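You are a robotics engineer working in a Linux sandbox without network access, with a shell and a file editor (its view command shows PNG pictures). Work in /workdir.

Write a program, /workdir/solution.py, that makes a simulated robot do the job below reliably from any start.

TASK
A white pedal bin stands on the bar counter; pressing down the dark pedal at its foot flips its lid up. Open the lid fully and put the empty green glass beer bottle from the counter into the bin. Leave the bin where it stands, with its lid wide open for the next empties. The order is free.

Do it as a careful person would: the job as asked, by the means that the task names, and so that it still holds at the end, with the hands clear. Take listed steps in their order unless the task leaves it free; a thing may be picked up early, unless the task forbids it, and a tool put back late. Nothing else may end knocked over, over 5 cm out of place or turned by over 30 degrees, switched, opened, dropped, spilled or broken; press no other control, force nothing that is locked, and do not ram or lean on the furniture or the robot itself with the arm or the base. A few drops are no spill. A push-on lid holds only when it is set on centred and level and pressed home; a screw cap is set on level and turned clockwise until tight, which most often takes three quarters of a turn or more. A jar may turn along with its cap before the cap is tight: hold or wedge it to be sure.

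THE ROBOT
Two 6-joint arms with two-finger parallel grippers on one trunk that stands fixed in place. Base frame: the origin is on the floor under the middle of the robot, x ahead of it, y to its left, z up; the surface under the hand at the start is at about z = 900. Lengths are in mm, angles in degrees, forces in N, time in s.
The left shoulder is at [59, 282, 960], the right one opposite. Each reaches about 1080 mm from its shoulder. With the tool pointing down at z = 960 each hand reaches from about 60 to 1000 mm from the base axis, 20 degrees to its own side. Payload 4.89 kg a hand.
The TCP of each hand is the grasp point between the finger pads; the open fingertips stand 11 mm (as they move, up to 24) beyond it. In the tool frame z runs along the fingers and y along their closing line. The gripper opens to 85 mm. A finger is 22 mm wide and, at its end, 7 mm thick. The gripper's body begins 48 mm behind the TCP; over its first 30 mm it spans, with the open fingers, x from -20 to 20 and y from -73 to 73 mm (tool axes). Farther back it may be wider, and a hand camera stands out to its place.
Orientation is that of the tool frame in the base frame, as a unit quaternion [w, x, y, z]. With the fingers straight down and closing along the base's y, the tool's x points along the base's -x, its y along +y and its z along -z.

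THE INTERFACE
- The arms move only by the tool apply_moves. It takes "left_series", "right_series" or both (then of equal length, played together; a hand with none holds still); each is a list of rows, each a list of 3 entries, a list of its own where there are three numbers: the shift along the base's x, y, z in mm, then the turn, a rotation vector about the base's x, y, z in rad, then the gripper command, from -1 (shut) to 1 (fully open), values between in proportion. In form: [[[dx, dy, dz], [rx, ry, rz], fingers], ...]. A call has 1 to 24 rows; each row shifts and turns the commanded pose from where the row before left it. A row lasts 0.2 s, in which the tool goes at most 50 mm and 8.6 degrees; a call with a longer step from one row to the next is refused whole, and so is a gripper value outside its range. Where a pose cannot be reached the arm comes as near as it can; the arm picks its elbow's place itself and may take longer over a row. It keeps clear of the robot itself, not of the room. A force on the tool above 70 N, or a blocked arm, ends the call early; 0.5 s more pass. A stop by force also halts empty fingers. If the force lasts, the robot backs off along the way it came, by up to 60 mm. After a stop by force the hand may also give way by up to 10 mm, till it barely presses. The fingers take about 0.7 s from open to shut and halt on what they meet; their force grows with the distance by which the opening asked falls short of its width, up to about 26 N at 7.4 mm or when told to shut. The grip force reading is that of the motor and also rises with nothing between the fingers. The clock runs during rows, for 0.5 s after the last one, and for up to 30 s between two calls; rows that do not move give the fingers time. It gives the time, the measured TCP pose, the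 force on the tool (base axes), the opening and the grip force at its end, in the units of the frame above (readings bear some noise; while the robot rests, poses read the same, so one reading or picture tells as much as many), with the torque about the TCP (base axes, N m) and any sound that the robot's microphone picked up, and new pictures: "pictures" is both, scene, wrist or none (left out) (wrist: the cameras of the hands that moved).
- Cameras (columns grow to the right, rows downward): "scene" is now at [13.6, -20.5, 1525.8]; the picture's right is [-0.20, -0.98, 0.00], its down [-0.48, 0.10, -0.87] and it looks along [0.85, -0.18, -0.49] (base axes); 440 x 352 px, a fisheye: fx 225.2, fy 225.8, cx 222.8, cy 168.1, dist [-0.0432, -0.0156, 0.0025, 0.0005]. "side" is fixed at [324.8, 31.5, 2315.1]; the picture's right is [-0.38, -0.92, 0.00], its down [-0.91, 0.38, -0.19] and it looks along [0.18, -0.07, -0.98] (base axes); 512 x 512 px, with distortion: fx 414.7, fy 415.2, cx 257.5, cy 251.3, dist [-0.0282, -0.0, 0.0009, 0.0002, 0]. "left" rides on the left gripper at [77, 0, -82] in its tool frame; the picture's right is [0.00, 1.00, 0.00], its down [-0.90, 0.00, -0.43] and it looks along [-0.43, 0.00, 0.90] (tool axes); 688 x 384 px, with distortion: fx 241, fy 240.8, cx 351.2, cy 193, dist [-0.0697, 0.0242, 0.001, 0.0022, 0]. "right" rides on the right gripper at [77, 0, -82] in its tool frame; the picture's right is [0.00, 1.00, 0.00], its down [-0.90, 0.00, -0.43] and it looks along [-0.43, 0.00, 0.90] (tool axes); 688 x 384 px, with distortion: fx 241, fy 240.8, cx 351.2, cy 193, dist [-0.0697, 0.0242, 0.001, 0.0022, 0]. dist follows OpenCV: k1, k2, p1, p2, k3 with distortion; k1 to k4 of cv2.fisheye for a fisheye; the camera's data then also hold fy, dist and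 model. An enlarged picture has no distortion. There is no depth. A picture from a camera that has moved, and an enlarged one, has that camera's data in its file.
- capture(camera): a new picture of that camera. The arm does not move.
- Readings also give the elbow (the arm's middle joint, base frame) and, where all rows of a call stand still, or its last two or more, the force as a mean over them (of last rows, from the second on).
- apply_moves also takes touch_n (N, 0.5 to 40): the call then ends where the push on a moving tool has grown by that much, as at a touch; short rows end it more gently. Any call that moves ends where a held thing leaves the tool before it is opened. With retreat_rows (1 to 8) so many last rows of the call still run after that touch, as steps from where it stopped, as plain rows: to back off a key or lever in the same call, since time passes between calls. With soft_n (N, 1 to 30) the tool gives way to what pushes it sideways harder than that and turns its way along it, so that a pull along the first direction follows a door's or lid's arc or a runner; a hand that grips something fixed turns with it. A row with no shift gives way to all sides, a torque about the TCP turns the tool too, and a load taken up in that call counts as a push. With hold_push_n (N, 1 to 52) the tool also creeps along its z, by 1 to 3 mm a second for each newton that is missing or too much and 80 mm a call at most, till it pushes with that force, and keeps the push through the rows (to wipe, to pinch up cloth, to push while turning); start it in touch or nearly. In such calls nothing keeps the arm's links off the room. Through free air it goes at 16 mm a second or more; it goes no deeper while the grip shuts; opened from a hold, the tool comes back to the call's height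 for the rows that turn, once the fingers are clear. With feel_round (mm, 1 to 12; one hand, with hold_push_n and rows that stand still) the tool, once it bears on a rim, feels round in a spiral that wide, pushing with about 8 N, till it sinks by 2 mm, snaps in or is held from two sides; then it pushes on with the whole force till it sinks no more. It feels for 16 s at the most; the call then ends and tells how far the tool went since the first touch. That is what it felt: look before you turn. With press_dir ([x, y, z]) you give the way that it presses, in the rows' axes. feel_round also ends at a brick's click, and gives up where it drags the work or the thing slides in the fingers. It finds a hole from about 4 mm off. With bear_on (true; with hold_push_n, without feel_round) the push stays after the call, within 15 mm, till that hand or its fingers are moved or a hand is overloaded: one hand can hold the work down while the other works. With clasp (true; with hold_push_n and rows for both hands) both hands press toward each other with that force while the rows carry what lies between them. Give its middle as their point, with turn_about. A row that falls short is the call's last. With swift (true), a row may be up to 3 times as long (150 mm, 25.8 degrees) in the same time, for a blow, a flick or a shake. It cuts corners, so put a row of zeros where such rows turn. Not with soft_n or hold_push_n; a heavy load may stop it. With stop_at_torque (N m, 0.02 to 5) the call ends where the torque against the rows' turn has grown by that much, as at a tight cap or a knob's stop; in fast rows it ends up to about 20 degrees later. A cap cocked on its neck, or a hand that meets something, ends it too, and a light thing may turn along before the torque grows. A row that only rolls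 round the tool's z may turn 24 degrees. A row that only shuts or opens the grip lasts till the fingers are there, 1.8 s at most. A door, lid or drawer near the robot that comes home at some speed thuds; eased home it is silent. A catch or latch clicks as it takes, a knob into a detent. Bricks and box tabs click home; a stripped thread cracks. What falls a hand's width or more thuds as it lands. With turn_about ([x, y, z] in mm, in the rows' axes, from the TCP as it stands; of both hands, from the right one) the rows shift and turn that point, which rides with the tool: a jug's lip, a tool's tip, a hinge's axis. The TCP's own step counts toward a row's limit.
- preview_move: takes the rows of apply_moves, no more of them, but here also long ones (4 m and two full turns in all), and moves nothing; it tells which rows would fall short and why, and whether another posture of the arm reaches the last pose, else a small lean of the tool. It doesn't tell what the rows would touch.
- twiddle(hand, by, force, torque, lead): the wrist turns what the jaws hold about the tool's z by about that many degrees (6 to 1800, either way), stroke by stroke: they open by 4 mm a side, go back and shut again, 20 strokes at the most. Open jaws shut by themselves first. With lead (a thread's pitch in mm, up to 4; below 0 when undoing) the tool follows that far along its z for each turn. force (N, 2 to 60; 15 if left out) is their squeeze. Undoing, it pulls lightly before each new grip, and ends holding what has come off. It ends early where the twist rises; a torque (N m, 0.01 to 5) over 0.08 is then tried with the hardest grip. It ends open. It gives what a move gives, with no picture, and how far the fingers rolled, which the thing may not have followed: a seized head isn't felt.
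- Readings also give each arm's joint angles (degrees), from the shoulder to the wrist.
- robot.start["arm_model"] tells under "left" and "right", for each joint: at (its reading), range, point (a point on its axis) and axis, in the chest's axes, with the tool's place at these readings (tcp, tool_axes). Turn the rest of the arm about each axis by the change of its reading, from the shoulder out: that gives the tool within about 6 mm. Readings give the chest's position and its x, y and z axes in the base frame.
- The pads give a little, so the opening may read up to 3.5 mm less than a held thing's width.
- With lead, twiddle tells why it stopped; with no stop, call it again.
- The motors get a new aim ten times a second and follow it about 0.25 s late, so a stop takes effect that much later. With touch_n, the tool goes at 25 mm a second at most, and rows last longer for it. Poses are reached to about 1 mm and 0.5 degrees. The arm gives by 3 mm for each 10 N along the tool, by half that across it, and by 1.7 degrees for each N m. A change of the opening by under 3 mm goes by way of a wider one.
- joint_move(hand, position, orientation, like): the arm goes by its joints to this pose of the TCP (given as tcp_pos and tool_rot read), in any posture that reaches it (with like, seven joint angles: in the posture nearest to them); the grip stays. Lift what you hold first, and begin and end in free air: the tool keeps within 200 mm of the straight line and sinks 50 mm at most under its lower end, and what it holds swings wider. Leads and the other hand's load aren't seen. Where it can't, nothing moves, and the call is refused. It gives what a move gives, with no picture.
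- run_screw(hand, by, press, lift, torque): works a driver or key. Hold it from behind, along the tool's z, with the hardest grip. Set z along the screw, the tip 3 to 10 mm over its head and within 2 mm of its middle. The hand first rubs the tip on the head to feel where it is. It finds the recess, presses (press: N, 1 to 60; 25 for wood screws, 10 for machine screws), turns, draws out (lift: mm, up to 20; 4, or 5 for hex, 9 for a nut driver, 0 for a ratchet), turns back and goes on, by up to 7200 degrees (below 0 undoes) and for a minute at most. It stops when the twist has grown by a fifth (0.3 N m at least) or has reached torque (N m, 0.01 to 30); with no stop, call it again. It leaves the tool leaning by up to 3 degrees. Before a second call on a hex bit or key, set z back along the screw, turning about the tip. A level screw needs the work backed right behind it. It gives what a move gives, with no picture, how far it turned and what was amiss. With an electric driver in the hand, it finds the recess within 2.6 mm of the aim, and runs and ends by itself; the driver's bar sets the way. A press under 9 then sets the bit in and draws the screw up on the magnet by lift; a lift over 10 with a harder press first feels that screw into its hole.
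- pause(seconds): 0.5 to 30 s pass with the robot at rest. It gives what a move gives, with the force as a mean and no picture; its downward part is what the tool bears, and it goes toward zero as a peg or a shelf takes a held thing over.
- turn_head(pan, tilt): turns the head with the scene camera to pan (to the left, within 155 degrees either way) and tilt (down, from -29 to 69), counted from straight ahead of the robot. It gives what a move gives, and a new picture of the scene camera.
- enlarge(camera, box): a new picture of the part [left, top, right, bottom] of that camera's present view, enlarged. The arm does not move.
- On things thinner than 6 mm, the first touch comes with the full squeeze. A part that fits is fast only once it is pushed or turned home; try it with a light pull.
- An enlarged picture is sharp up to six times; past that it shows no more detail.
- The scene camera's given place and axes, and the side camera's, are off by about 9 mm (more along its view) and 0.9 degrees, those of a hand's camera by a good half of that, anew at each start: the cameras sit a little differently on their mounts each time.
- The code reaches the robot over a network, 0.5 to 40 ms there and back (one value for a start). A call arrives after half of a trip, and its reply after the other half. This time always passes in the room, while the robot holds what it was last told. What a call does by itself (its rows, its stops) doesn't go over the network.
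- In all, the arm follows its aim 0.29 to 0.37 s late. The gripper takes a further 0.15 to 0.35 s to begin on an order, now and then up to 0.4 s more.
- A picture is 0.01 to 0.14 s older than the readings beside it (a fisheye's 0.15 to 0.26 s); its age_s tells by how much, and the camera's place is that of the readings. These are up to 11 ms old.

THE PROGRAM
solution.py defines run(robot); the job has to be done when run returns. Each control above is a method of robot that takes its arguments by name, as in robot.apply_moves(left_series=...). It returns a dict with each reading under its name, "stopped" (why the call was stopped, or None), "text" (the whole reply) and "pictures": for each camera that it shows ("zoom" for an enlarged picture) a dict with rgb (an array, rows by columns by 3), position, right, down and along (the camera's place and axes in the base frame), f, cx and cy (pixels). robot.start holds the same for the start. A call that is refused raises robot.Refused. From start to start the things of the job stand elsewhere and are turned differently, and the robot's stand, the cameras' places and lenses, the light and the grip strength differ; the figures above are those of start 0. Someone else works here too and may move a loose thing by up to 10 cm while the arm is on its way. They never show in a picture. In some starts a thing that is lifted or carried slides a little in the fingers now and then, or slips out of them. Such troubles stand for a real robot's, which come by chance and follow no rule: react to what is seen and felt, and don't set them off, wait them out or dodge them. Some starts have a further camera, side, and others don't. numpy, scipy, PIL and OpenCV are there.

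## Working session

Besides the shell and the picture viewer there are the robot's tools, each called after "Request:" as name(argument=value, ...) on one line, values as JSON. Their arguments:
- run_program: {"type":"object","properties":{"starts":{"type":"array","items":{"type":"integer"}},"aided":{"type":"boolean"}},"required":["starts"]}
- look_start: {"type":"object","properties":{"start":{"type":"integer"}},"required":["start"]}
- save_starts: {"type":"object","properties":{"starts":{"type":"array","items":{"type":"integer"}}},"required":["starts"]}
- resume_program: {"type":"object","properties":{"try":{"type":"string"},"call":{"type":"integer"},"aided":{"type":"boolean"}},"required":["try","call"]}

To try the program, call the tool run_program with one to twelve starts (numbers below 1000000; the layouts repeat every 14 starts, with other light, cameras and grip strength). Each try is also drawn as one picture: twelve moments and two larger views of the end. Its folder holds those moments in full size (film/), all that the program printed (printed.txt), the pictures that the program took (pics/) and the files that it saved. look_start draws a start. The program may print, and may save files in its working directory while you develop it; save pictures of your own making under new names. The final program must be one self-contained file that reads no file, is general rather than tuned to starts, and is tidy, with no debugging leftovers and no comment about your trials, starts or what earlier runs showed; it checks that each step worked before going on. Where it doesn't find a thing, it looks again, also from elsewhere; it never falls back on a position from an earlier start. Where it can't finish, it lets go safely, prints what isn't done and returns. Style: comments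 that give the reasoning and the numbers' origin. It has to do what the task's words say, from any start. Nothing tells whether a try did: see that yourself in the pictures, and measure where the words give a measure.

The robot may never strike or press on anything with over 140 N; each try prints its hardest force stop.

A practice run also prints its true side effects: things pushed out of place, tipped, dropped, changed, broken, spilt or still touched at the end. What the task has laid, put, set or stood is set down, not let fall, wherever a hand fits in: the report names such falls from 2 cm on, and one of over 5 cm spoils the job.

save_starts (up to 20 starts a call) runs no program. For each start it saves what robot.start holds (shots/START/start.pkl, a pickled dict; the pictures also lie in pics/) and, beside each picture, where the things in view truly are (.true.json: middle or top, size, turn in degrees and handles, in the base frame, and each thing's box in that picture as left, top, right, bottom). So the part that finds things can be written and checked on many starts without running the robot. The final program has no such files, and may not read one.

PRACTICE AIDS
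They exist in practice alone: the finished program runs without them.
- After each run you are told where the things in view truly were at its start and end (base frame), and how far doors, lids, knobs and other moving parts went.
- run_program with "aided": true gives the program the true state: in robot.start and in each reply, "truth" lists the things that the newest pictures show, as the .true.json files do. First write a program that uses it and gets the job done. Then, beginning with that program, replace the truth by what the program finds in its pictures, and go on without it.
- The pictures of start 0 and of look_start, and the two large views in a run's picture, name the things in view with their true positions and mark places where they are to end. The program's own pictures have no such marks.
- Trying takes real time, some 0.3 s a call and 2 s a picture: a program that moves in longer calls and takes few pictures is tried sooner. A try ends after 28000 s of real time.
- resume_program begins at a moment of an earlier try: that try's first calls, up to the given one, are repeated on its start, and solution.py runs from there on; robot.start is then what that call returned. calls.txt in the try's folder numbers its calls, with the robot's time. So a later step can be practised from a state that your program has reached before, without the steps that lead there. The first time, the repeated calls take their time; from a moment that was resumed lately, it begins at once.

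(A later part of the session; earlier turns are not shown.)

```bash
cd /workdir; sed -n 560,1080p solution.py
```

```text
def held_at(slant):
    """Base and axis of the bottle in the frame of a tool that grips its neck at this slant."""
    axis = tool_axes(0, slant)[2]
    return -NECK_GRIP * axis, axis


def pick_poses(arm, slant):
    """Ways to take the standing bottle by the neck at a slant, as (score, TCP, axes)."""
    rot, tcp = tool_axes(np.arange(0, 360, 6), slant), arm.room.bottle + NECK_GRIP * UP
    around = replace(arm, room=replace(arm.room, bottle=None))
    holding = replace(around, opening=30, held=held_at(slant))
    score = np.minimum.reduce([arm.clearance_along([tcp - STAND_OFF * rot[..., 2]], rot),
                               around.clearance_along([tcp, tcp - 40 * rot[..., 2]], rot),
                               holding.clearance_along([tcp + h * UP for h in (LIFT / 2, LIFT + 10)], rot, ['counter', 'clutter', 'pedal'])])
    return [(score[k], tcp, rot[k]) for k in np.argsort(-score) if score[k] > 6]


def raise_poses(arm):
    """Ways to take the fallen bottle by the neck and lift it upright, as (score, TCP, axes, axes at the end)."""
    base, axis = arm.room.fallen
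    tilt, roll = grid(np.arange(-30, 31, 3), (0, 180))
    rot, upright = (tool_axes(azimuth_of(axis), tilt + turn, roll) for turn in (0, LAG))
    tcp, low = base + NECK_GRIP * axis, replace(arm, room=replace(arm.room, clutter=0))
    lifted, stood = (on_counter(tcp) + (NECK_GRIP + h) * UP for h in (SET_DOWN, 0))
    gap = np.minimum.reduce([arm.clearance_along([tcp - STAND_OFF * rot[..., 2]], rot),
                             low.clearance_along(np.linspace(tcp, lifted, 4), rot, ['counter', 'clutter']),
                             arm.clearance_along([lifted, stood, stood - STAND_OFF * upright[..., 2]], upright)])
    score = np.minimum(gap, 20) - 0.05 * np.abs(tilt)
    return [(score[k], tcp, rot[k], upright[k]) for k in np.argsort(-score) if score[k] > 4]


def place_poses(arm, start, rng):
    """Ways to stand the held bottle on the bin's floor and lift the hand off it, as (score, TCP, axes).

    Given room enough, a posture near to `start` is best."""
    base, axis = arm.held
    opened = replace(arm, opening=RELEASE)

    def pose(azimuth, ahead, aside):
        rot = tool_axes(azimuth, np.degrees(np.arctan2(-axis[0], -axis[2])))
        return arm.room.on_bin(ahead, aside, BIN_FLOOR) - rot @ base, rot

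    def judge(azimuth, ahead, aside):
        tcp, rot = pose(azimuth, ahead, aside)
        gap = opened.clearance_along([tcp + h * UP for h in (0, SET_DOWN / 2, SET_DOWN)], rot, ['counter'])
        # The pedal's lever lies on the floor, 25 mm wide, from the wall to 55 mm before the middle.
        gap = np.minimum(gap, to_block(55 - ahead, np.abs(aside) - 13) - 25)
        travel = np.nan_to_num(np.linalg.norm((joints_for(arm.hand, tcp, rot) - start) * LEVER, axis=-1))
        return np.minimum(gap, 28) * (1 - travel / 8000)

    found = best_choices(judge, (-180, -75, -75), (180, 75, 75), rng)
    return [(score, *pose(*choice)) for score, choice in found if score > 5]


def view_poses(arm, target, wish, distance, rng):
    """Ways to see a point along about the direction `wish` from about `distance`, as (score, TCP, axes)."""
    # The camera looks 25.5 degrees off the tool's z; with 10 more, the point is well clear of the fingers.
    mount = Rotation.from_euler('y', 15.5, degrees=True).as_matrix()

    def pose(azimuth, tilt, roll, far):
        sight = tool_axes(azimuth, tilt, roll)
        eye = target - np.asarray(far)[..., None] * sight[..., 2]
        return eye - sight @ mount @ CAMERA_AT, sight @ mount, eye

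    def judge(*choice):
        tcp, rot, eye = pose(*choice)
        found = arm.room.distances(target + np.linspace(0.15, 0.9, 9)[:, None, None] * (eye - target))
        hidden = np.maximum(25 - np.minimum(found['bin'], found['lid']).min(0), 0)
        off = np.degrees(np.arccos(np.clip(unit(target - eye) @ unit(wish), -1, 1)))
        # The hand stays above a bottle that may stand anywhere.
        gap = np.minimum(arm.clearance_along([tcp], rot), tcp[..., 2] - FINGERTIP - COUNTER - 260)
        return (np.minimum(gap, 40) - hidden - 0.2 * off
                - 0.03 * np.abs(choice[3] - distance) - 0.02 * np.abs(choice[2]))

    found = best_choices(judge, (-180, 0, -180, 0.8 * distance), (180, 85, 180, 1.6 * distance), rng)
    return [(score, *pose(*choice)[:2]) for score, choice in found if score > 10]


# ---------------------------------------------------------------- seeing

class View:
    """A hand camera's picture, with its edges and its green."""

    def __init__(self, picture, hand):
        self.picture, self.hand, self.rgb = picture, hand, np.asarray(picture['rgb'], np.float32)
        self.aim(np.zeros(3), np.zeros(3))
        # In the logarithm, a contrast counts the same in the shade as under the lamp.
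        grey = cv2.GaussianBlur(np.log(self.rgb.mean(-1) + 25), (0, 0), 0.9)
        gx, gy = (cv2.Sobel(grey, cv2.CV_32F, *order) / 8 for order in ((1, 0), (0, 1)))
        ridge = cv2.Canny(*((4000 * g).astype(np.int16) for g in (gx, gy)), 20, 20, L2gradient=True) > 0
        # Squaring doubles the angle, so that both flanks of a thin line count alike.
        slope = gx + 1j * gy
        edges = ridge * slope ** 2 / (np.abs(slope) ** 2 + 0.015 ** 2)
        self.edges, self.blurred = np.dstack([edges.real, edges.imag]).astype(np.float32), {}
        # How yellowish green each pixel is, whatever its brightness: the colour of the bottle's lip.
        self.green = cv2.GaussianBlur(np.log(self.rgb + 25), (0, 0), 0.8) @ np.float32([-0.35, 1, -0.65])

    def aim(self, shift, turn):
        """Allow for how the camera sits on its mount: shifted, and turned (degrees) about the TCP; camera axes."""
        axes = np.array([self.picture[name] for name in ('right', 'down', 'along')], float)
        self.tcp = self.picture['position'] - CAMERA_AXES @ CAMERA_AT @ axes
        self.axes = Rotation.from_rotvec(turn @ axes, degrees=True).apply(axes)
        self.eye = self.tcp + (CAMERA_AXES @ CAMERA_AT + shift) @ self.axes
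        return self

    def pixel(self, points):
        """Column + i * row of points; NaN outside the picture."""
        p, (k1, k2, p1, p2, k3) = self.picture, np.float32(self.picture['dist'])
        x, y, z = np.tensordot(self.axes, points - self.eye, (1, -1)).astype(np.float32)
        x, y = x / np.maximum(z, 1e-3), y / np.maximum(z, 1e-3)
        r2 = np.minimum(x * x + y * y, 4)
        gain = 1 + r2 * (k1 + r2 * (k2 + r2 * k3))
        u = p['cx'] + p['f'] * (x * gain + 2 * p1 * x * y + p2 * (r2 + 2 * x * x))
        v = p['cy'] + p['fy'] * (y * gain + 2 * p2 * x * y + p1 * (r2 + 2 * y * y))
        inside = (r2 < 4) & (u > 1) & (u < self.rgb.shape[1] - 2) & (v > 1) & (v < self.rgb.shape[0] - 2)
        return np.where(inside, u + 1j * v, np.nan)

    @staticmethod
    def sample(image, pixel):
        """An image's values at pixels, with the channels first; NaN outside it."""
        flat = np.nan_to_num(np.atleast_2d(pixel), nan=-9).reshape(-1, pixel.shape[-1])
        values = cv2.remap(image, np.float32(flat.real), np.float32(flat.imag), cv2.INTER_LINEAR, borderValue=[np.nan] * 4)
        return np.moveaxis(values.reshape(*pixel.shape, -1), -1, 0)

    def match(self, points, tangents, blur):
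        """For each point of a contour, from -1 to 1: how well an edge within `blur` pixels runs along it."""
        if blur not in self.blurred:
            self.blurred[blur] = cv2.GaussianBlur(self.edges, (0, 0), blur) * np.float32(blur * np.sqrt(2 * np.pi))
        pixel = self.pixel(points)
        along = (self.pixel(points + 0.5 * tangents) - pixel) ** 2
        cos, sin = self.sample(self.blurred[blur], pixel)
        return np.clip(-(cos * along.real + sin * along.imag) / (np.abs(along) + 1e-9), -1, 1)


def outline(eye, base, axis, sides=(), rings=()):
    """Points and tangents of a round body's contour as seen from `eye`, for many bases (and axes) at once.

    sides: (height, radius) to (height, radius) in so many points; rings: height, radius and the angles
    to be taken, counted from the side that faces the eye."""
    base, axis = (v[..., None, :] for v in np.broadcast_arrays(base, axis))
    rise = dot(eye - base, axis)[..., None]
    near = eye - base - rise * axis
    distance, near = np.linalg.norm(near, axis=-1, keepdims=True), unit(near)
    aside, points, tangents = np.cross(axis, near), [], []
    for (h0, r0), (h1, r1), count in sides:
        share, slope = (np.arange(count)[:, None] + 0.5) / count, (r1 - r0) / (h1 - h0)
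        h, r = h0 + share * (h1 - h0), r0 + share * (r1 - r0)
        cos = (r + slope * (rise - h)) / np.maximum(distance, 1e-3)     # where the sight line grazes the cone
        sin = np.sqrt(np.where(np.abs(cos) < 1, 1 - cos ** 2, np.nan))
        for out in (cos * near + sin * aside, cos * near - sin * aside):
            points.append(base + h * axis + r * out)
            tangents.append(axis + slope * out)
    for h, r, angles in rings:
        cos, sin = np.cos(np.radians(angles))[:, None], np.sin(np.radians(angles))[:, None]
        points.append(base + h * axis + r * (cos * near + sin * aside))
        tangents.append(cos * aside - sin * near)
    return np.concatenate(points, -2), np.concatenate(tangents, -2)


def straight_edges(*edges):
    """Points and tangents along edges given as (start, end, count)."""
    points = [np.linspace(a, b, 2 * count + 1)[1::2] for a, b, count in edges]
    return np.vstack(points), np.vstack([[unit(np.subtract(b, a, dtype=float))] * count for a, b, count in edges])


def polish(score, start, spread, blurs=(3, 2, 1.2), count=60, rounds=3):
    """The parameters near `start` with the best score(parameters, blur), and that score.

    A random cloud is drawn ever closer round its best members, while the edges are made sharper."""
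    rng, mean, cover = np.random.default_rng(0), np.array(start, float), np.diag(np.square(spread, dtype=float))
    for blur in np.repeat(blurs, rounds):
        cloud = rng.multivariate_normal(mean, cover, count)
        best = cloud[np.argsort(-score(cloud, blur))[:count // 6]] - mean
        mean, cover = mean + best.mean(0), 0.2 * cover + 0.8 * best.T @ best / len(best)
    return mean, score(mean[None], blurs[-1])[0]


def best_fit(score, start, reach, step, blurs=(3, 2, 1.2), rivals=3):
    """The parameters within `reach` of `start` with the best score(parameters, blur), and that score.

    A few rival peaks of a coarse grid are each polished."""
    reach, step = np.atleast_1d(reach), np.atleast_1d(step)
    tried = start + np.stack(grid(*[np.arange(-r, r + s / 2, s) for r, s in zip(reach, step)]), -1)
    scores = np.concatenate([score(part, blurs[0]) for part in np.array_split(tried, len(tried) // 500 + 1)])
    peaks = []
    for _ in range(rivals):
        best = tried[np.argmax(scores)]
        scores = np.where((np.abs(tried - best) < 2.5 * step).all(1), -np.inf, scores)
        peaks.append(polish(score, best, 0.6 * step, blurs, 24 * len(step), 2))
    return max(peaks, key=lambda peak: peak[1])


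def mean_in_sight(matches):
    """The mean over the points that are in sight in each view; less, if few of them are."""
    match = np.concatenate(matches, -1)
    return np.nansum(match, -1) / (0.75 * np.isfinite(match).sum(-1) + 0.25 * match.shape[-1])


def support(views, contour, blur):
    """How well the pictures bear a contour out, from 0 to 1. `contour` maps a view to points and tangents."""
    return mean_in_sight([view.match(*contour(view), blur) for view in views])


def find_mount(views):
    """How far a hand's camera sits from its nominal place (camera axes), by where its open fingers appear."""
    edges = []      # of the two pads: 22 wide, 7 thick, 85 apart, from 26 behind the TCP to 11 beyond it
    for inner, outer in ((42.5, 49.5), (-42.5, -49.5)):
        edges += [((11, inner, -26), (11, inner, 9), 8), ((11, outer, -26), (11, outer, 9), 8),
                  ((9, inner, 11), (-9, inner, 11), 4), ((-11, inner, 9), (-11, inner, -26), 8),
                  ((11, inner, -26.5), (-11, inner, -26.5), 5), ((11, inner, 10.5), (11, outer, 10.5), 3),
                  ((11, inner, -26.5), (11, outer, -26.5), 3)]
    points, tangents = (part @ CAMERA_AXES.T for part in straight_edges(*edges))

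    def score(shift, blur):
        return support(views, lambda view: (view.tcp + (points - shift[:, None]) @ view.axes, tangents @ view.axes), blur)

    return best_fit(score, 0, (15, 15, 24), (1.5, 1.5, 3))[0]


# ---------------------------------------------------------------- finding things

# The contours below are in each thing's own sizes, with heights counted from its foot. Rings are taken
# on the side that faces the camera, on the far side, or all round.
NEAR, FAR, ROUND = np.arange(-70, 71, 10.0), np.arange(110, 251, 10.0), np.arange(0, 360, 30.0)
# The middle of the counter, and how far from it a thing is looked for: as far as the arms reach.
MIDDLE, ANYWHERE = np.array([600.0, 0.0, COUNTER]), 480


def rectangle(a, b, c, counts):
    """The edges of a rectangle, given three corners in a row and the numbers of points on its sides."""
    d = np.add(a, c) - b
    return [(a, b, counts[0]), (b, c, counts[1]), (c, d, counts[0]), (d, a, counts[1])]


def placed(contour, origin, azimuth):
    """A contour turned to many azimuths and set at as many origins."""
    axes = np.stack(np.broadcast_arrays(heading(azimuth), heading(azimuth + 90), UP), -2)
    return origin[..., None, :] + contour[0] @ axes, contour[1] @ axes


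def joined(*contours):
    return tuple(np.concatenate(parts, -2) for parts in zip(*contours))


def past_bin(room, view, contour):
    """The contour with those points blanked that the bin hides from the camera."""
    points, tangents = contour
    start, way = (points - room.bin)[..., :2], view.eye - points
    length2 = dot(way[..., :2], way[..., :2])
    nearest = -dot(start, way[..., :2]) / length2
    half_chord = np.sqrt(np.maximum(nearest ** 2 + ((BIN_R - 4) ** 2 - dot(start, start)) / length2, 0))
    hidden = (half_chord > 0) & (nearest > 0) & (points[..., 2] + (nearest - half_chord) * way[..., 2] < BIN_TOP)
    return np.where(hidden[..., None], np.nan, points), tangents


def bin_contour(view, base):
    """The white wall between its dark foot and its dark rim, which looks the same whatever the lid does."""
    return outline(view.eye, base, UP, [((25, 122.5), (330, 122.5), 14)], [(22, 122.5, NEAR), (336, 123, NEAR)])


def find_bin(views, near, reach):
    """The foot of the bin's axis, and the score."""
    def score(place, blur):
        return support(views, lambda view: bin_contour(view, on_counter(place)), blur)

    place, top = best_fit(score, near[:2], (reach, reach), (10, 10), (5, 3, 1.5))
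    return on_counter(place), top


def find_turns(views, base):
    """How each hand's camera is turned on its mount: so that all pictures agree on one place of the bin."""
    def score(x, blur):
        def contour(view):
            points, tangents = bin_contour(view, on_counter(x))
            turn = np.radians(x[:, 2:5] if view.hand == 'left' else x[:, 5:]) @ view.axes
            return points - np.cross(turn[:, None], points - view.tcp), tangents

        return support(views, contour, blur)

    # The mounts are said to be off by about half a degree, which shifts the bin by about 4 mm.
    x = polish(score, np.r_[base[:2], np.zeros(6)], [4, 4] + [0.5] * 6, count=150, rounds=6)[0]
    return {'left': x[2:5], 'right': x[5:]}


def lid_contour(room, angle):
    """The edge of the lid's underside."""
    around = np.radians(np.arange(0, 360, 8))
    ring, on = (room.on_lid(angle, BIN_R + 125.5 * np.cos(a), 125.5 * np.sin(a), 0) for a in (around, around + 0.01))
    return ring, unit(on - ring)


def find_lid(views, room):
    """The lid's angle, and the score: by the edge of the raised lid, or by the dome of the shut one."""
    def score(angle, blur):
        return support(views, lambda view: past_bin(room, view, lid_contour(room, angle)), blur)

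    (angle,), top = best_fit(score, 58, 42, 1)
    shut = support(views, lambda view: outline(view.eye, room.bin[None], UP, rings=[(370, 109, FAR)]), 1.2)[0]
    return (0.0, shut) if shut > top else (angle, top)


def find_facing(views, room):
    """The azimuth of the pedal, and the score: by the pedal, the hinge block opposite it, and the lid or its tab."""
    contour = straight_edges(*rectangle((127, -45, 44), (127, 45, 44), (175, 45, 44), (8, 6)),
                             *rectangle((-124, -33, 311), (-124, 33, 311), (-124, 33, 361), (5, 5)))
    if 0 in room.lid:
        tab = rectangle((124, -37, 353), (124, 37, 353), (146, 37, 353), (5, 3))[1:]
        contour = joined(contour, straight_edges(*tab))
    if max(room.lid) > LID_BY_PEDAL:
        contour = joined(contour, lid_contour(Room(bin=np.zeros(3)), LID_OPEN))

    def score(x, blur):
        return support(views, lambda view: past_bin(room, view, placed(contour, room.bin, x[:, 0])), blur)

    (facing,), top = best_fit(score, 0, 180, 1.5)
    return facing, top


def find_lamp(views, room):
    """The place under the lamp's shade with the azimuth from its pole to there, and the score."""
    def shade_score(place, blur):
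        below, above = (373, 38.5), (423, 14.5)
        return support(views, lambda view: outline(view.eye, on_counter(place), UP, [(below, above, 6)],
                                                   [(*below, NEAR[1::2]), (*above, ROUND[::2])]), blur)

    def stem_score(x, blur):
        foot = shade - LAMP_REACH * heading(x[:, 0])
        bend = foot + LAMP_BEND * UP
        rising = unit(shade + LAMP_HEAD * UP - bend)
        return support(views, lambda view: past_bin(room, view, joined(
            outline(view.eye, foot, UP, [((40, 6.5), (285, 6.5), 10)], [(2, 54, ROUND)]),
            outline(view.eye, bend, rising, [((15, 6.5), (140, 6.5), 12)]))), blur)

    place, top = best_fit(shade_score, MIDDLE[:2], (ANYWHERE, ANYWHERE), (7, 7), (3.5, 2, 1.2), rivals=5)
    shade = on_counter(place)
    return (shade, best_fit(stem_score, 0, 180, 1.5)[0][0]), top


def find_napkins(views, room):
    """The place and azimuth of the napkins, which stand far above the other clutter, and the score."""
    corners = [(-73, -18, 127), (73, -18, 127), (73, 18, 127), (-73, 18, 127)]
    contour = straight_edges(*rectangle(*corners[:3], (7, 2)), *[((x, y, 20), (x, y, z), 3) for x, y, z in corners])

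    def score(x, blur):
        return support(views, lambda view: past_bin(room, view, placed(contour, on_counter(x), x[:, 2])), blur)

    # They matter only within an arm's width of the pedal or the bin's wall.
    x, top = best_fit(score, (*room.bin[:2], 0), (400, 400, 85), (12, 12, 10), (3.5, 2, 1.2), rivals=8)
    return (on_counter(x), x[2]), top


def bottle_score(views, room, base, axis, blur):
    """The nearly clear glass shows by its outline and, with less weight, by the green of its lip."""
    def seen(view, sides=(), rings=()):
        contour = outline(view.eye, base, axis, sides, rings)
        return contour if room is None else past_bin(room, view, contour)

    def greener(view):
        lip, beside = (view.sample(view.green, view.pixel(seen(view, rings=[(223, r, ROUND)])[0]))[0] for r in (12.5, 23))
        return np.clip((lip - beside) / 0.06, -1, 1)

    sides = [((8, 30.5), (120, 30.5), 8), ((126, 29), (170, 15.5), 3), ((176, 14), (214, 13.5), 4)]
    rings = [(6, 30.5, NEAR[1::3]), (218, 14.3, NEAR[1::2]), (227, 12.5, ROUND), (227.5, 9.8, ROUND)]
    return 0.7 * support(views, lambda view: seen(view, sides, rings), blur) + 0.3 * mean_in_sight(list(map(greener, views)))


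def find_bottle(views, room, near, reach, step=6):
    """The base of the bottle where it stands at the height of `near`, and the score. Inside the bin, room is None."""
    def base(place):
        return on_counter(place) + (near[2] - COUNTER) * UP

    place, top = best_fit(lambda x, blur: bottle_score(views, room, base(x), UP, blur),
                          near[:2], (reach, reach), (step, step), (2.5, 1.5, 1.2), rivals=5)
    return base(place), top


def find_fallen(views, room, near, reach):
    """The base and axis of the bottle where it lies with its middle within `reach` of `near`, and the score."""
    def pose(x):
        return on_counter(x) + BOTTLE_R * UP - 114 * heading(x[..., 2]), heading(x[..., 2])

    x, top = best_fit(lambda x, blur: bottle_score(views, room, *pose(x), blur),
                      (*near[:2], 0), (reach, reach, 175), (12, 12, 10), (4, 2, 1.2), rivals=10)
    return pose(x), top


# ---------------------------------------------------------------- moving

class Body:
    """The robot's controls in terms of tool poses, and its latest readings."""

    def __init__(self, robot):
        self.robot, self.now = robot, robot.start
        self.room, self.rng = Room(), np.random.default_rng(0)
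        self.opening = dict.fromkeys(HANDS, 85.0)   # as commanded
        self.held = dict.fromkeys(HANDS)            # the bottle's base and axis in the tool frame
        self.known = {hand: [] for hand in HANDS}   # postures of the routes found so far
        self.trail = {hand: [] for hand in HANDS}   # the poses that each hand has come through
        self.moved_last, self.in_touch = HANDS[0], dict.fromkeys(HANDS, False)

    def call(self, control, **args):
        try:
            reply = getattr(self.robot, control)(**args)
        except self.robot.Refused as refusal:
            raise Stuck(f'the robot refused a call: {refusal}') from refusal
        if 'left_tcp_pos' in reply:
            self.now = reply
        return reply

    def pose(self, hand):
        w, x, y, z = self.now[hand + '_tool_rot']
        return np.array(self.now[hand + '_tcp_pos'], float), Rotation.from_quat([x, y, z, w]).as_matrix()

    def joints(self, hand):
        return np.radians(np.delete(self.now[hand + '_joint angles'], 2))

    def width(self, hand):
        return self.now[hand + '_grip_width']

    def lift_on(self, hand):
        """The upward force on the tool, as a mean over a second."""
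        return self.call('pause', seconds=1.0)[hand + '_mean force'][2]

    def arm(self, hand, **changes):
        """This arm for the planner, with the other one standing where it is."""
        other = OTHER[hand]
        balls = arm_balls(other, self.joints(other), hand_balls(self.width(other)))
        return replace(Arm(hand, self.room, balls, self.width(hand), self.held[hand]), **changes)

    def plan(self, arm, start, goal):
        return route(arm, start, goal, self.known[arm.hand], self.rng)

    def fingers(self, hand, opening):
        """Open or shut the fingers; six rows cover their delay and their 0.7 s of travel."""
        if opening != self.opening[hand]:
            self.opening[hand] = opening
            self.call('apply_moves', **{hand + '_series': [[[0, 0, 0], [0, 0, 0], opening / 42.5 - 1]] * 6})

    def trace(self, hand, pos, rot, pace, touch_n=None):
        """Follow tool poses at `pace` mm a row; tells whether a touch of `touch_n` ended that early."""
        self.moved_last = hand
        pos, rot = (np.concatenate([[now], way]) for now, way in zip(self.pose(hand), (pos, rot)))
        # A row's limits are 50 mm and 8.6 degrees, which makes a radian worth 330 mm.
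        turns = Rotation.from_matrix(rot[1:] @ np.swapaxes(rot[:-1], 1, 2)).magnitude()
        s = np.r_[0, np.cumsum(np.maximum(np.linalg.norm(np.diff(pos, axis=0), axis=1), 330 * turns) + 1e-6)]
        slerp = Slerp(s, Rotation.from_matrix(rot))
        cuts = np.linspace(0, s[-1], int(s[-1] / pace / 22) + 2)
        options = {'touch_n': touch_n} if touch_n else {}
        for a, b in zip(cuts, cuts[1:]):
            # Each call of at most 24 rows starts and ends softly, so that the bottle is not jerked.
            steps = np.r_[0.3, 0.7, np.ones(max(int((b - a) / pace) - 1, 0)), 0.7, 0.3]
            at = np.minimum(a + (b - a) * np.cumsum(steps) / steps.sum(), s[-1])
            here, axes = self.pose(hand)
            p = np.vstack([here, np.stack([np.interp(at, s, c) for c in pos.T], -1)])
            r = Rotation.concatenate([Rotation.from_matrix(axes), slerp(at)])
            rows = [[shift.tolist(), turn.tolist(), self.opening[hand] / 42.5 - 1]
                    for shift, turn in zip(np.diff(p, axis=0), (r[1:] * r[:-1].inv()).as_rotvec())]
            reply = self.call('apply_moves', **{hand + '_series': rows}, **options)
            stopped = 'the arm leant on something' if 'leant on' in reply['text'] else reply['stopped']
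            self.in_touch[hand] = bool(stopped)
            here, axes = self.pose(hand)
            off = np.linalg.norm(p - here, axis=1) + 330 * (r * Rotation.from_matrix(axes.T)).magnitude()
            self.trail[hand] += zip(p[:np.argmin(off)], r.as_matrix())
            if self.held[hand] is not None and ('left the tool' in reply['text'] or self.width(hand) < GRIP + 1):
                self.held[hand] = None
                raise Stuck('the bottle has slipped out of the fingers')
            if stopped and touch_n and 'as much as was asked' in stopped:
                return True
            # Under the pedal's load the arm gives by up to 10 mm.
            if stopped or np.linalg.norm(here - p[-1]) > 15:
                raise Stuck(f'the {hand} hand did not get through ({stopped})')
        return False

    def slide(self, hand, goal, pace, touch_n=None):
        """Go straight to a place without turning; tells whether the tool touched something."""
        return self.trace(hand, [goal], [self.pose(hand)[1]], pace, touch_n)

    def shift(self, hand, by, pace, touch_n=None):
        return self.slide(hand, self.pose(hand)[0] + by, pace, touch_n)

    def go(self, hand, pos, rot, check=None):
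        """Reach a tool pose around all that is known, feeling the way wherever it is narrow.

        `check` is called 400 and 200 before the end: above the bin's rim, and above the bottle's top."""
        arm, start, goal = self.arm(hand), self.joints(hand), joints_for(hand, pos, rot)
        if np.linalg.norm((goal - start) * LEVER) < 15:
            return
        path = self.plan(arm, start, goal)
        if path is None:
            raise Stuck(f'there is no clear way for the {hand} hand')
        path = resample(path, 6)
        narrow = np.convolve(arm.clearance(path) < 20, np.ones(11))[5:len(path) + 5] > 0
        halts = [max(len(path) - before // 6, 0) for before in (400, 200) if check]
        cuts = sorted({0, *np.flatnonzero(np.diff(narrow)) + 1, *halts, len(path)})
        for a, b in zip(cuts, cuts[1:]):
            if a in halts:
                check()
            way = links(hand, path[max(a - 1, 0):b])[:2]
            # The bin slides at 7 N, so 4 N stops the hand before it shoves it.
            pace, touch_n = (8, 4) if narrow[a] else (40 if arm.held is None else 25, None)
            if len(way[0]) > 1 and self.trace(hand, *way, pace, touch_n):
                raise Stuck(f'the {hand} hand met something on its way')

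    def back_off(self, hand):
        """Go back the way that the hand came until it is clear; from a touch, by two fingers' widths at least."""
        trail, arm, way = self.trail[hand], self.arm(hand), [self.pose(hand)]
        while trail and (np.linalg.norm(way[-1][0] - way[0][0]) < 44 * self.in_touch[hand]
                         or arm.clearance_along([way[-1][0]], way[-1][1][None])[0] < 8):
            way.append(trail.pop())
        if len(way) > 1:
            kept = len(trail)
            try:
                self.trace(hand, *zip(*way[1:]), 6, touch_n=25)
            finally:
                del trail[kept:]


# ---------------------------------------------------------------- looking

# Where the hands look from: the TCP, and the tool's azimuth, tilt and roll. These places are over the
```

```bash
cd /workdir; sed -n 1080,1600p solution.py
```

```text
# Where the hands look from: the TCP, and the tool's azimuth, tilt and roll. These places are over the
# lamp's height and all round the counter's middle. Each hand's last one is also where it waits, out of
# the other's way and of the lid's swing.
LOOKOUTS = {'left': [((665, 200, 1405), (-80, 42, 70)), ((520, 270, 1400), (-70, 22, 70)),
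                     ((410, 310, 1455), (-72, 14, -100))],
            'right': [((330, -130, 1450), (-29, 20, 45)), ((530, -400, 1410), (120, 10, -10)),
                      ((325, -295, 1480), (89, 13, 0))]}
# For a closer search: the near, right, left and far parts of the counter.
SEARCH_SPOTS = [(320, -100), (550, -400), (400, 250), (780, -330)]
# Chance edges give a contour a score of up to about 0.2 over a round of pictures and 0.4 in a single
# one; where a thing really is, it gets about twice that. A thing found this far off has been moved.
SEEN, SEEN_ONCE, MOVED = 0.3, 0.45, 10.0


class Eyes(Body):
    """Keeps the room up to date from the hands' cameras."""

    def __init__(self, robot):
        super().__init__(robot)
        self.mount = dict.fromkeys(HANDS, (np.zeros(3), np.zeros(3)))

    def view(self, hand):
        return View(self.call('capture', camera=hand)['pictures'][hand], hand).aim(*self.mount[hand])

    def retire(self, hand):
        """Go to this hand's waiting place."""
        pos, angles = LOOKOUTS[hand][-1]
        self.go(hand, np.array(pos, float), tool_axes(*angles))
        self.trail[hand].clear()

    def look_round(self, hands=HANDS, scatter=0.0):
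        """Pictures from those of the hands' lookouts that are clear, or from places scattered about them."""
        views = []
        for hand in hands:
            for pos, angles in LOOKOUTS[hand][:-1]:
                pos = pos + scatter * self.rng.uniform((-1, -1, 0), 1)
                rot = tool_axes(*angles + scatter * self.rng.uniform(-0.2, 0.2, 3))
                if self.arm(hand).clearance_along([pos], rot[None])[0] > 12:
                    self.go(hand, pos, rot)
                    views.append(self.view(hand))
            self.retire(hand)
            views.append(self.view(hand))
        return views

    def look_at(self, target, wish, distance):
        """Pictures of a point, by whichever hand gets the best sight of it: one, or none."""
        poses = [(*pose, hand) for hand in HANDS for pose in view_poses(self.arm(hand), target, wish, distance, self.rng)[:1]]
        if not poses:
            return []
        _, tcp, rot, hand = max(poses, key=lambda pose: pose[0])
        self.go(hand, tcp, rot)
        view = self.view(hand)
        self.retire(hand)
        return [view]

    def calibrate(self, views):
        """Find how the cameras really sit: their places by the fingers, their turns by the bin."""
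        shifts = {hand: find_mount([view for view in views if view.hand == hand]) for hand in HANDS}
        base, score = find_bin([view.aim(shifts[view.hand], np.zeros(3)) for view in views], MIDDLE, ANYWHERE)
        if score < SEEN:
            raise Stuck('the bin is not in sight')
        turns = find_turns(views, base)
        self.mount = {hand: (shifts[hand], turns[hand]) for hand in HANDS}
        for view in views:
            view.aim(*self.mount[view.hand])

    def survey(self, scatter):
        """Look round and find the bin, its lid and its tall neighbours; gives the pictures."""
        views = self.look_round(scatter=scatter)
        if self.room.bin is None:
            self.calibrate(views)
        base, score = find_bin(views, MIDDLE, ANYWHERE)
        if score < SEEN:
            raise Stuck('the bin is not in sight')
        room = replace(self.room, bin=base)
        # The pedal may be hidden behind the bin, and then only the lid and its hinge show.
        room.facing, score = find_facing(views, room)
        if score < SEEN / 2:
            raise Stuck('the pedal is not in sight')
        # The lamp is screwed down; the napkins are loose.
        if room.lamp is None:
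            lamp, score = find_lamp(views, room)
            room.lamp = lamp if score > SEEN else None
        napkins, score = find_napkins(views, room)
        room.napkins = napkins if score > SEEN else room.napkins
        angle, score = find_lid(views, room)
        room.lid = (angle,) if score > 0.7 * SEEN else ANY_LID
        self.room = room
        if room.lid == ANY_LID:
            raise Stuck('the lid cannot be made out')
        return views

    def locate_bottle(self, views):
        """Whether the bottle stands or lies on the counter; in doubt, the hands look closer and then elsewhere."""
        room = self.room
        room.fallen = None
        for attempt in range(3):
            room.bottle, score = find_bottle(views, room, MIDDLE, ANYWHERE)
            if score > SEEN:
                return True
            fallen, score = find_fallen(views, room, MIDDLE, ANYWHERE)
            if score > SEEN:
                room.bottle, room.fallen = None, fallen
                return True
            for k, spot in enumerate(([room.bottle] * 2, SEARCH_SPOTS, [])[attempt]):
                views = views[-6:] + self.look_at(on_counter(spot) + 120 * UP, heading(90 * k - 45) - 1.3 * UP, 400)
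        room.bottle = None
        return False

    def locate_binned_bottle(self, views):
        """Whether the bottle stands on the floor of the bin."""
        floor = self.room.bin + (BIN_FLOOR - COUNTER) * UP
        base, score = find_bottle(views, None, floor, 88, 4) if views else (None, 0)
        if score > SEEN_ONCE - 0.05:
            self.room.bottle = base
        return score > SEEN_ONCE - 0.05

    def check_places(self):
        """Before a contact: make sure that nobody has moved the bin or the bottle by the 10 cm that they may."""
        room, views = self.room, [self.view(hand) for hand in HANDS]
        base, score = find_bin(views, room.bin, 110)
        if score > SEEN_ONCE and np.linalg.norm(base - room.bin) > MOVED:
            room.bin = base
            raise Stuck('the bin has been moved')
        if room.bottle is not None and room.bottle[2] < BIN_FLOOR - 10:
            base, score = find_bottle(views, room, room.bottle, 110)
            if score > SEEN_ONCE and np.linalg.norm(base - room.bottle) > MOVED:
                room.bottle = base
                raise Stuck('the bottle has been moved')

    def see_raised_lid(self, hand):
        """The lid's angle while the pedal is down, as this hand sees it."""
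        angle, score = find_lid([self.view(hand)], self.room)
        if score < SEEN_ONCE:
            angle, score = find_lid(self.look_round([hand]), self.room)
        if score < 0.7 * SEEN:
            raise Stuck('the lid cannot be made out')
        # One picture tells the angle only to about 4 degrees.
        return LID_BY_PEDAL if abs(angle - LID_BY_PEDAL) < 5 else angle


# ---------------------------------------------------------------- the job

class Job(Eyes):
    def __init__(self, robot):
        super().__init__(robot)
        self.binned = False              # the bottle has been seen in the bin
        self.taken_at = None             # the pose in which the hand gripped the bottle
        self.presses = self.regrips = self.returns = 0

    # ------------------------------------------------------------ the bin

    def plan_push(self, shifts):
        """The first of these shifts of the bin that a hand has room for, with that hand and its pose."""
        for shift in shifts:
            plans = [(*pose, hand) for hand in HANDS
                     for pose in push_poses(self.arm(hand, opening=0), shift, self.rng)[:2]]
            for _, tcp, rot, hand in sorted(plans, key=lambda plan: -plan[0]):
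                goal = joints_for(hand, tcp - PUSH_OFF * unit(shift), rot)
                if self.plan(self.arm(hand, opening=0), self.joints(hand), goal) is not None:
                    return shift, hand, tcp, rot
        raise Stuck('neither hand can reach the side of the bin')

    def push_bin(self, shifts):
        """Slide the bin a little way with the fingertips."""
        shift, hand, tcp, rot = self.plan_push(shifts)
        way = unit(shift)
        self.fingers(hand, 0)
        self.go(hand, tcp - PUSH_OFF * way, rot, self.check_places)
        self.check_places()
        if not self.slide(hand, tcp + 20 * way, 2, touch_n=2):
            raise Stuck('the bin is not where it was seen')
        # It slides with about 10 N, under which the arm gives by 2 mm; twice that force means it is blocked.
        start = self.pose(hand)[0]
        self.shift(hand, shift + 2 * way, 2, touch_n=18)
        moved = (self.pose(hand)[0] - start) * [1, 1, 0]
        self.room.bin, self.room.shifted = self.room.bin + moved, self.room.shifted + moved
        if self.binned:
            self.room.bottle = self.room.bottle + moved
        self.slide(hand, tcp - PUSH_OFF * way, 8)
        self.retire(hand)
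        self.fingers(hand, 85)

    def shifts_for_lid(self):
        """Where the lamp's shade hangs in the way of the lid: the least shifts of the bin that free it."""
        # Lid and shade are known to about 2 mm; each time that the lid did not come up, more room is asked.
        margin = 2 + 4 * self.presses
        if self.room.to_lamp(self.room.lid_edge(*SWING)).min() >= margin:
            return []
        return shifts_near(self.room, np.zeros(3), SWING, margin + 4)

    def shifts_for_hand(self):
        """Where the bin stands too far off for a hand to get down into it: the small shifts that help most."""
        def room_after(shift):
            return max((plan[0] for plan in self.carries(replace(self.room, bin=self.room.bin + shift))), default=0)

        now = room_after(0)
        if now > 9:
            return []
        wishes = MOST_SHIFT * heading(np.arange(90, 271, 30)) - self.room.shifted
        shifts = [shifts_near(self.room, wish, self.room.lid, 5)[0] for wish in wishes]
        gains = np.array([room_after(shift) - now for shift in shifts])
        return [shifts[k] for k in np.argsort(-gains) if gains[k] > 2]

    def shifts_home(self):
        """Shifts that put the bin back, as far as the lamp leaves room for its open lid."""
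        off = np.array(self.room.shifted)
        self.returns += 1
        if self.returns > 3 or np.linalg.norm(off) < 6:
            return []
        return [shift for shift in shifts_near(self.room, -off, [LID_OPEN], 5)
                if np.linalg.norm(off + shift) < np.linalg.norm(off) - 4]

    # ------------------------------------------------------------ the lid

    def plan_opening(self):
        """Which hand presses the pedal and how, so that the other one can reach the lid meanwhile."""
        raised, plans = replace(self.room, lid=(LID_BY_PEDAL,)), []
        for hand in HANDS:
            for score, tcp, rot in pedal_poses(self.arm(hand, opening=0), self.rng)[:3]:
                pressing = arm_balls(hand, joints_for(hand, tcp - PEDAL_TRAVEL * UP, rot), hand_balls(0))
                pusher = self.arm(OTHER[hand], room=raised, opening=0, other=pressing)
                plans += [(score + 2 * min(score, lid_score), pusher, hand, tcp, rot, spot, lid_rot)
                          for lid_score, spot, lid_rot in lid_poses(pusher, LID_BY_PEDAL, self.rng)[:2]]
        for _, pusher, hand, tcp, rot, spot, lid_rot in sorted(plans, key=lambda plan: -plan[0])[:5]:
            ready = raised.on_lid(LID_BY_PEDAL, *spot, -LID_OFF) - FINGERTIP * lid_rot[:, 2]
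            if self.plan(pusher, self.joints(pusher.hand), joints_for(pusher.hand, ready, lid_rot)) is not None:
                return hand, tcp, rot
        raise Stuck('the hands cannot reach the pedal and the lid together')

    def press_pedal(self, hand, tcp):
        """Feel for the pedal and push it down to its stop."""
        if self.slide(hand, tcp + 10 * UP, 8, touch_n=3) or not self.slide(hand, tcp - 14 * UP, 2, touch_n=3):
            raise Stuck('the pedal is not where it was seen')
        self.room.lid, self.room.pedal_top = ANY_LID[:3], PEDAL_TOP - PEDAL_TRAVEL
        self.presses += 1
        self.shift(hand, -(PEDAL_TRAVEL - 4) * UP, 2, touch_n=30)
        # Near the end of its travel the pedal takes 7 N; twice that means it is on its stop.
        for _ in range(8):
            if self.lift_on(hand) > 14:
                break
            self.shift(hand, -2 * UP, 1)

    def ease_lid_over(self, hand):
        """Follow the lid's arc with a fingertip, from where the pedal leaves it to its stop."""
        def tip_at(angle, above):
            return self.room.on_lid(angle, *spot, above) - FINGERTIP * rot[:, 2]

        arm, start = self.arm(hand), self.room.lid[0]
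        for _, spot, rot in lid_poses(arm, start, self.rng):
            if self.plan(arm, self.joints(hand), joints_for(hand, tip_at(start, -LID_OFF), rot)) is not None:
                break
        else:
            raise Stuck('the free hand cannot reach the lid')
        self.go(hand, tip_at(start, -LID_OFF), rot)
        arc = np.vstack([tip_at(start, -LID_OFF), tip_at(np.linspace(start, LID_OPEN + 9, 12), -6)])
        # The lid yields to about 1 N until it is on its stop.
        self.trace(hand, arc, [rot] * len(arc), 3, touch_n=3)
        reached = LID_OPEN + 9 - np.degrees(np.linalg.norm(self.pose(hand)[0] - arc[-1]) / spot[0])
        back = np.vstack([tip_at(np.linspace(min(reached, LID_OPEN), start, 6), -12), arc[0]])
        self.trace(hand, back, [rot] * len(back), 12)
        self.room.lid = (start, LID_OPEN)

    def open_lid(self):
        """The pedal lifts the lid to 68 degrees, from where it would fall shut again; so, while one
        hand keeps the pedal down, the other tips the lid on over its dead point to its stop."""
        presser, tcp, rot = self.plan_opening()
        pusher = OTHER[presser]
        self.fingers(presser, 0)
        self.go(presser, tcp + HOVER * UP, rot, self.check_places)
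        self.check_places()
        self.press_pedal(presser, tcp)
        self.room.lid = (self.see_raised_lid(pusher),)
        # A pedal that lands on something flat lifts the lid less, but still far enough for a finger.
        if self.room.lid[0] < 40:
            raise Stuck('the pedal did not lift the lid')
        self.fingers(pusher, 0)
        self.ease_lid_over(pusher)
        self.retire(pusher)
        self.slide(presser, tcp + HOVER * UP, 5)
        self.room.lid, self.room.pedal_top = (0, LID_OPEN), PEDAL_TOP
        self.retire(presser)
        for hand in HANDS:
            self.fingers(hand, 85)

    # ------------------------------------------------------------ the bottle

    def carries(self, room):
        """For each hand and slant of the grip that can do both: the ways to take the bottle and to stand it in the bin."""
        plans = []
        for hand in HANDS:
            for slant in SLANTS:
                picks = pick_poses(self.arm(hand, room=room, opening=85), slant)
                carrying = self.arm(hand, room=replace(room, bottle=None), opening=30, held=held_at(slant))
                places = picks and place_poses(carrying, self.joints(hand), self.rng)
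                if places:
                    plans.append((min(picks[0][0], places[0][0]) - 0.05 * abs(slant), carrying, picks, places))
        return sorted(plans, key=lambda plan: -plan[0])

    def plan_pick(self):
        """Which hand takes the bottle and how, so that it can also stand it in the bin."""
        for _, carrying, picks, places in self.carries(self.room):
            hand, (_, goal, goal_rot) = carrying.hand, places[0]
            goal = joints_for(hand, goal + SET_DOWN * UP, goal_rot)
            # Of the roomy ways to take it, that one is best which has the least turning to do. A bottle that
            # slips out falls the way that the fingers point, so they should not point at the counter's near edge.
            roomy = [(np.abs((joints_for(hand, tcp, rot) - goal) * LEVER).sum() + 1500 * max(-rot[0, 2], 0), tcp, rot)
                     for score, tcp, rot in picks if score >= min(picks[0][0], 35)]
            _, tcp, rot = min(roomy, key=lambda pick: pick[0])
            if self.plan(carrying, joints_for(hand, tcp + LIFT * UP, rot), goal) is not None:
                return hand, rot
        raise Stuck('neither hand can bring the bottle into the bin')

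    def confirm_bottle(self, hand, least):
        """The place of the bottle as the hand sees it from close by, provided that it is still there."""
        views = [self.view(hand)]
        base, score = find_bottle(views, self.room, self.room.bottle, 9, 3)
        if score < least or np.linalg.norm(base - self.room.bottle) > MOVED:
            self.room.bottle = find_bottle(views, self.room, self.room.bottle, 110, 4)[0]
            raise Stuck('the bottle is not where it was seen')
        return base

    def lift_by_neck(self, hand, opening, height, upright):
        """Grip the neck, lift the bottle's base to this height, and turn to the axes in which it hangs upright."""
        self.fingers(hand, opening)
        if not 24 < self.width(hand) < 33:
            self.fingers(hand, 85)
            raise Stuck('the fingers did not shut on the neck')
        tcp, rot = self.pose(hand)
        tcp = on_counter(tcp) + NECK_GRIP * UP
        self.held[hand], self.taken_at = (-NECK_GRIP * upright[2], upright[2]), (tcp, upright)
        try:
            self.trace(hand, [tcp + height * UP] * 2, [rot, upright], 8)
        finally:
            # Whether it is still held or has slipped out, the way to get clear is now up.
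            self.trail[hand] = [(tcp + LIFT * UP, upright)]
        self.room.bottle = None

    def take_bottle(self, hand, rot):
        """Grip the standing bottle and lift it; tells whether it has kept its place in the fingers."""
        self.go(hand, self.room.bottle + NECK_GRIP * UP - STAND_OFF * rot[:, 2], rot)
        self.room.bottle = self.confirm_bottle(hand, SEEN_ONCE)
        if self.slide(hand, self.room.bottle + NECK_GRIP * UP, 8, touch_n=3):
            raise Stuck('the hand met something on its way to the bottle')
        # Between the fingers, part of it is out of the picture.
        self.confirm_bottle(hand, SEEN_ONCE / 2)
        self.lift_by_neck(hand, GRIP, LIFT, rot)
        # The neck tapers, so the fingers close by about 1 mm for each 10 that it slides down.
        return self.width(hand) > 25.5

    def set_down(self, hand, tcp, opening):
        """Lower the bottle until its weight is off the hand, and let go. `tcp` is where that is if it has not slid."""
        hanging = self.lift_on(hand)
        self.slide(hand, tcp - 10 * UP, 2, touch_n=2.5)
        # After a touch the hand gives way, and the bottle, which weighs 2.1 N, may hang again.
        while self.lift_on(hand) < hanging + 1.3:
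            if self.pose(hand)[0][2] < tcp[2] - 9:
                raise Stuck('nothing bears the bottle where it was to stand')
            self.shift(hand, -UP, 1)
        self.room.bottle = tcp + self.pose(hand)[1] @ self.held[hand][0]
        self.held[hand] = None
        self.fingers(hand, opening)

    def stand_again(self, hand):
        """Put the bottle back where it was taken."""
        tcp, rot = self.taken_at
        self.go(hand, tcp + LIFT * UP, rot)
        self.slide(hand, tcp + SET_DOWN * UP, 8, touch_n=2.5)
        self.set_down(hand, tcp, 85)
        self.shift(hand, -STAND_OFF * rot[:, 2], 8, touch_n=4)

    def stand_up(self):
        """Lift a fallen bottle by the neck, so that it swivels upright between the pads, and stand it there."""
        plans = [(*pose, hand) for hand in HANDS for pose in raise_poses(self.arm(hand, opening=RELEASE))[:1]]
        if not plans:
            raise Stuck('neither hand can reach the fallen bottle')
        _, tcp, rot, upright, hand = max(plans, key=lambda plan: plan[0])
        self.go(hand, tcp - STAND_OFF * rot[:, 2], rot)
        base, axis = self.room.fallen
        (base, axis), score = find_fallen([self.view(hand)], self.room, base + 114 * axis, 12)
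        if score < SEEN or np.linalg.norm(base + NECK_GRIP * axis - tcp) > MOVED:
            raise Stuck('the fallen bottle is not where it was seen')
        self.fingers(hand, RELEASE)
        if self.slide(hand, base + NECK_GRIP * axis, 5, touch_n=3):
            raise Stuck('the hand met something on its way to the fallen bottle')
        # As it swivels, the neck comes to the pads' edge, where it takes the hardest grip to hold it.
        self.lift_by_neck(hand, 0, SET_DOWN, upright)
        self.set_down(hand, self.taken_at[0], 85)
        self.shift(hand, -STAND_OFF * upright[:, 2], 8, touch_n=4)
        self.retire(hand)

    def carry_in(self, hand, choice):
        """Bring the held bottle down onto the bin's floor, in the best way or in the next best, and let go."""
        places = place_poses(self.arm(hand), self.joints(hand), self.rng)
        if not places:
            raise Stuck('the hand does not fit into the bin')
        _, tcp, rot = places[choice % len(places)]
        self.go(hand, tcp + SET_DOWN * UP, rot, self.check_places)
        self.set_down(hand, tcp, RELEASE)
        if self.slide(hand, tcp + SET_DOWN * UP, 5, touch_n=4):
            raise Stuck('the hand met something on its way out of the bin')

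    def bin_bottle(self):
        """Take the bottle and stand it on the floor of the bin."""
        hand, rot = self.plan_pick()
        # A bottle that has slid while it was lifted has little hold left: it is put down and gripped anew.
        while not self.take_bottle(hand, rot) and self.regrips < 3:
            self.regrips += 1
            self.stand_again(hand)
        try:
            self.carry_in(hand, 0)
        except Stuck as trouble:
            if self.held[hand] is None:
                raise
            # A second try from here leaves the bottle less time to slide than carrying it back would.
            print(f'Setback: {trouble}.')
            self.back_off(hand)
            self.carry_in(hand, 1)
        self.binned = self.locate_binned_bottle([self.view(hand)])
        self.retire(hand)
        self.fingers(hand, 85)

    # ------------------------------------------------------------ the whole

    def lid_is_open(self):
        """The pictures tell the lid's angle to 2 or 3 degrees."""
        return min(self.room.lid) > LID_OPEN - 5

    def find_the_bottle(self, views):
        """Where it was last put into the bin, it is looked for there first."""
        def in_bin():
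            return self.lid_is_open() and self.locate_binned_bottle(self.look_at(self.room.bin + 228 * UP, -UP, 280))

        was_put = self.room.bottle is not None and self.room.bottle[2] > BIN_FLOOR - 10
        if was_put and in_bin():
            self.binned = True
        elif not self.locate_bottle(views):
            # A bottle that was let go inside the bin cannot have left it, even if it has tipped over there.
            self.binned = was_put or in_bin()
            if not self.binned:
                raise Stuck('the bottle is not in sight')

    def next_step(self, scatter):
        """Look, and do the next thing that is left to do; tells whether there was nothing."""
        views = self.survey(scatter)
        if not self.binned:
            self.find_the_bottle(views)
        if self.room.fallen is not None:
            shifts, step = [], self.stand_up
        elif not self.lid_is_open():
            shifts, step = self.shifts_for_lid(), self.open_lid
        elif not self.binned:
            shifts, step = self.shifts_for_hand(), self.bin_bottle
        else:
            shifts, step = self.shifts_home(), None
        if shifts:
            self.push_bin(shifts)
        elif step:
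            step()
        return not shifts and not step

    def recover(self):
        """Bring both hands, empty and open, back to their waiting places."""
        if self.room.pedal_top < PEDAL_TOP:
            self.room.lid, self.room.pedal_top = ANY_LID, PEDAL_TOP
        for hand in (self.moved_last, OTHER[self.moved_last]):
            self.back_off(hand)
            if self.held[hand] is not None:
                self.stand_again(hand)
            self.retire(hand)
            self.fingers(hand, 85)

    def let_go(self):
        """As a last resort, lower a bottle that is still held onto whatever is under it."""
        for hand in HANDS:
            if self.held[hand] is not None:
                self.shift(hand, -(self.pose(hand)[0][2] - COUNTER - NECK_GRIP + 10) * UP, 4, touch_n=2.5)
                self.held[hand] = None
                self.fingers(hand, RELEASE)
                self.shift(hand, SET_DOWN * UP, 5, touch_n=4)

    def work(self):
        """Go from step to step; after a setback, get clear and look again from slightly different places.

        It gives up after eight setbacks, or after the same one four times running."""
        for hand in HANDS:
            self.shift(hand, 150 * UP, 30)      # the hands start lower than the lid and the lamp
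        setbacks, clear = [], True
        for _ in range(24):
            try:
                if not clear:
                    self.recover()
                clear = True
                hopeless = len(setbacks) > 7 or (len(setbacks) > 3 and len(set(setbacks[-4:])) == 1)
                if hopeless or self.next_step(min(15 * len(setbacks), 45)):
                    return
            except Stuck as trouble:
                print(f'Setback: {trouble}.')
                setbacks, clear = setbacks + [str(trouble)], False

    def left_undone(self):
        return [what for what, done in (('the lid is not fully open', self.lid_is_open()),
                                        ('the bottle is not in the bin', self.binned),
                                        ('the hands are not clear', not any(self.trail.values()))) if not done]


def run(robot):
    job = Job(robot)
    try:
        job.work()
        job.let_go()
    except Stuck as trouble:
        print(f'Setback: {trouble}.')
    undone = job.left_undone()
    print('Not done: ' + '; '.join(undone) + '.' if undone else 'The bottle is in the bin, and the lid is open.')
    if np.linalg.norm(job.room.shifted) > 6:
        print(f'The bin stays {np.linalg.norm(job.room.shifted):.0f} mm from where it stood, to leave its lid room.')
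```

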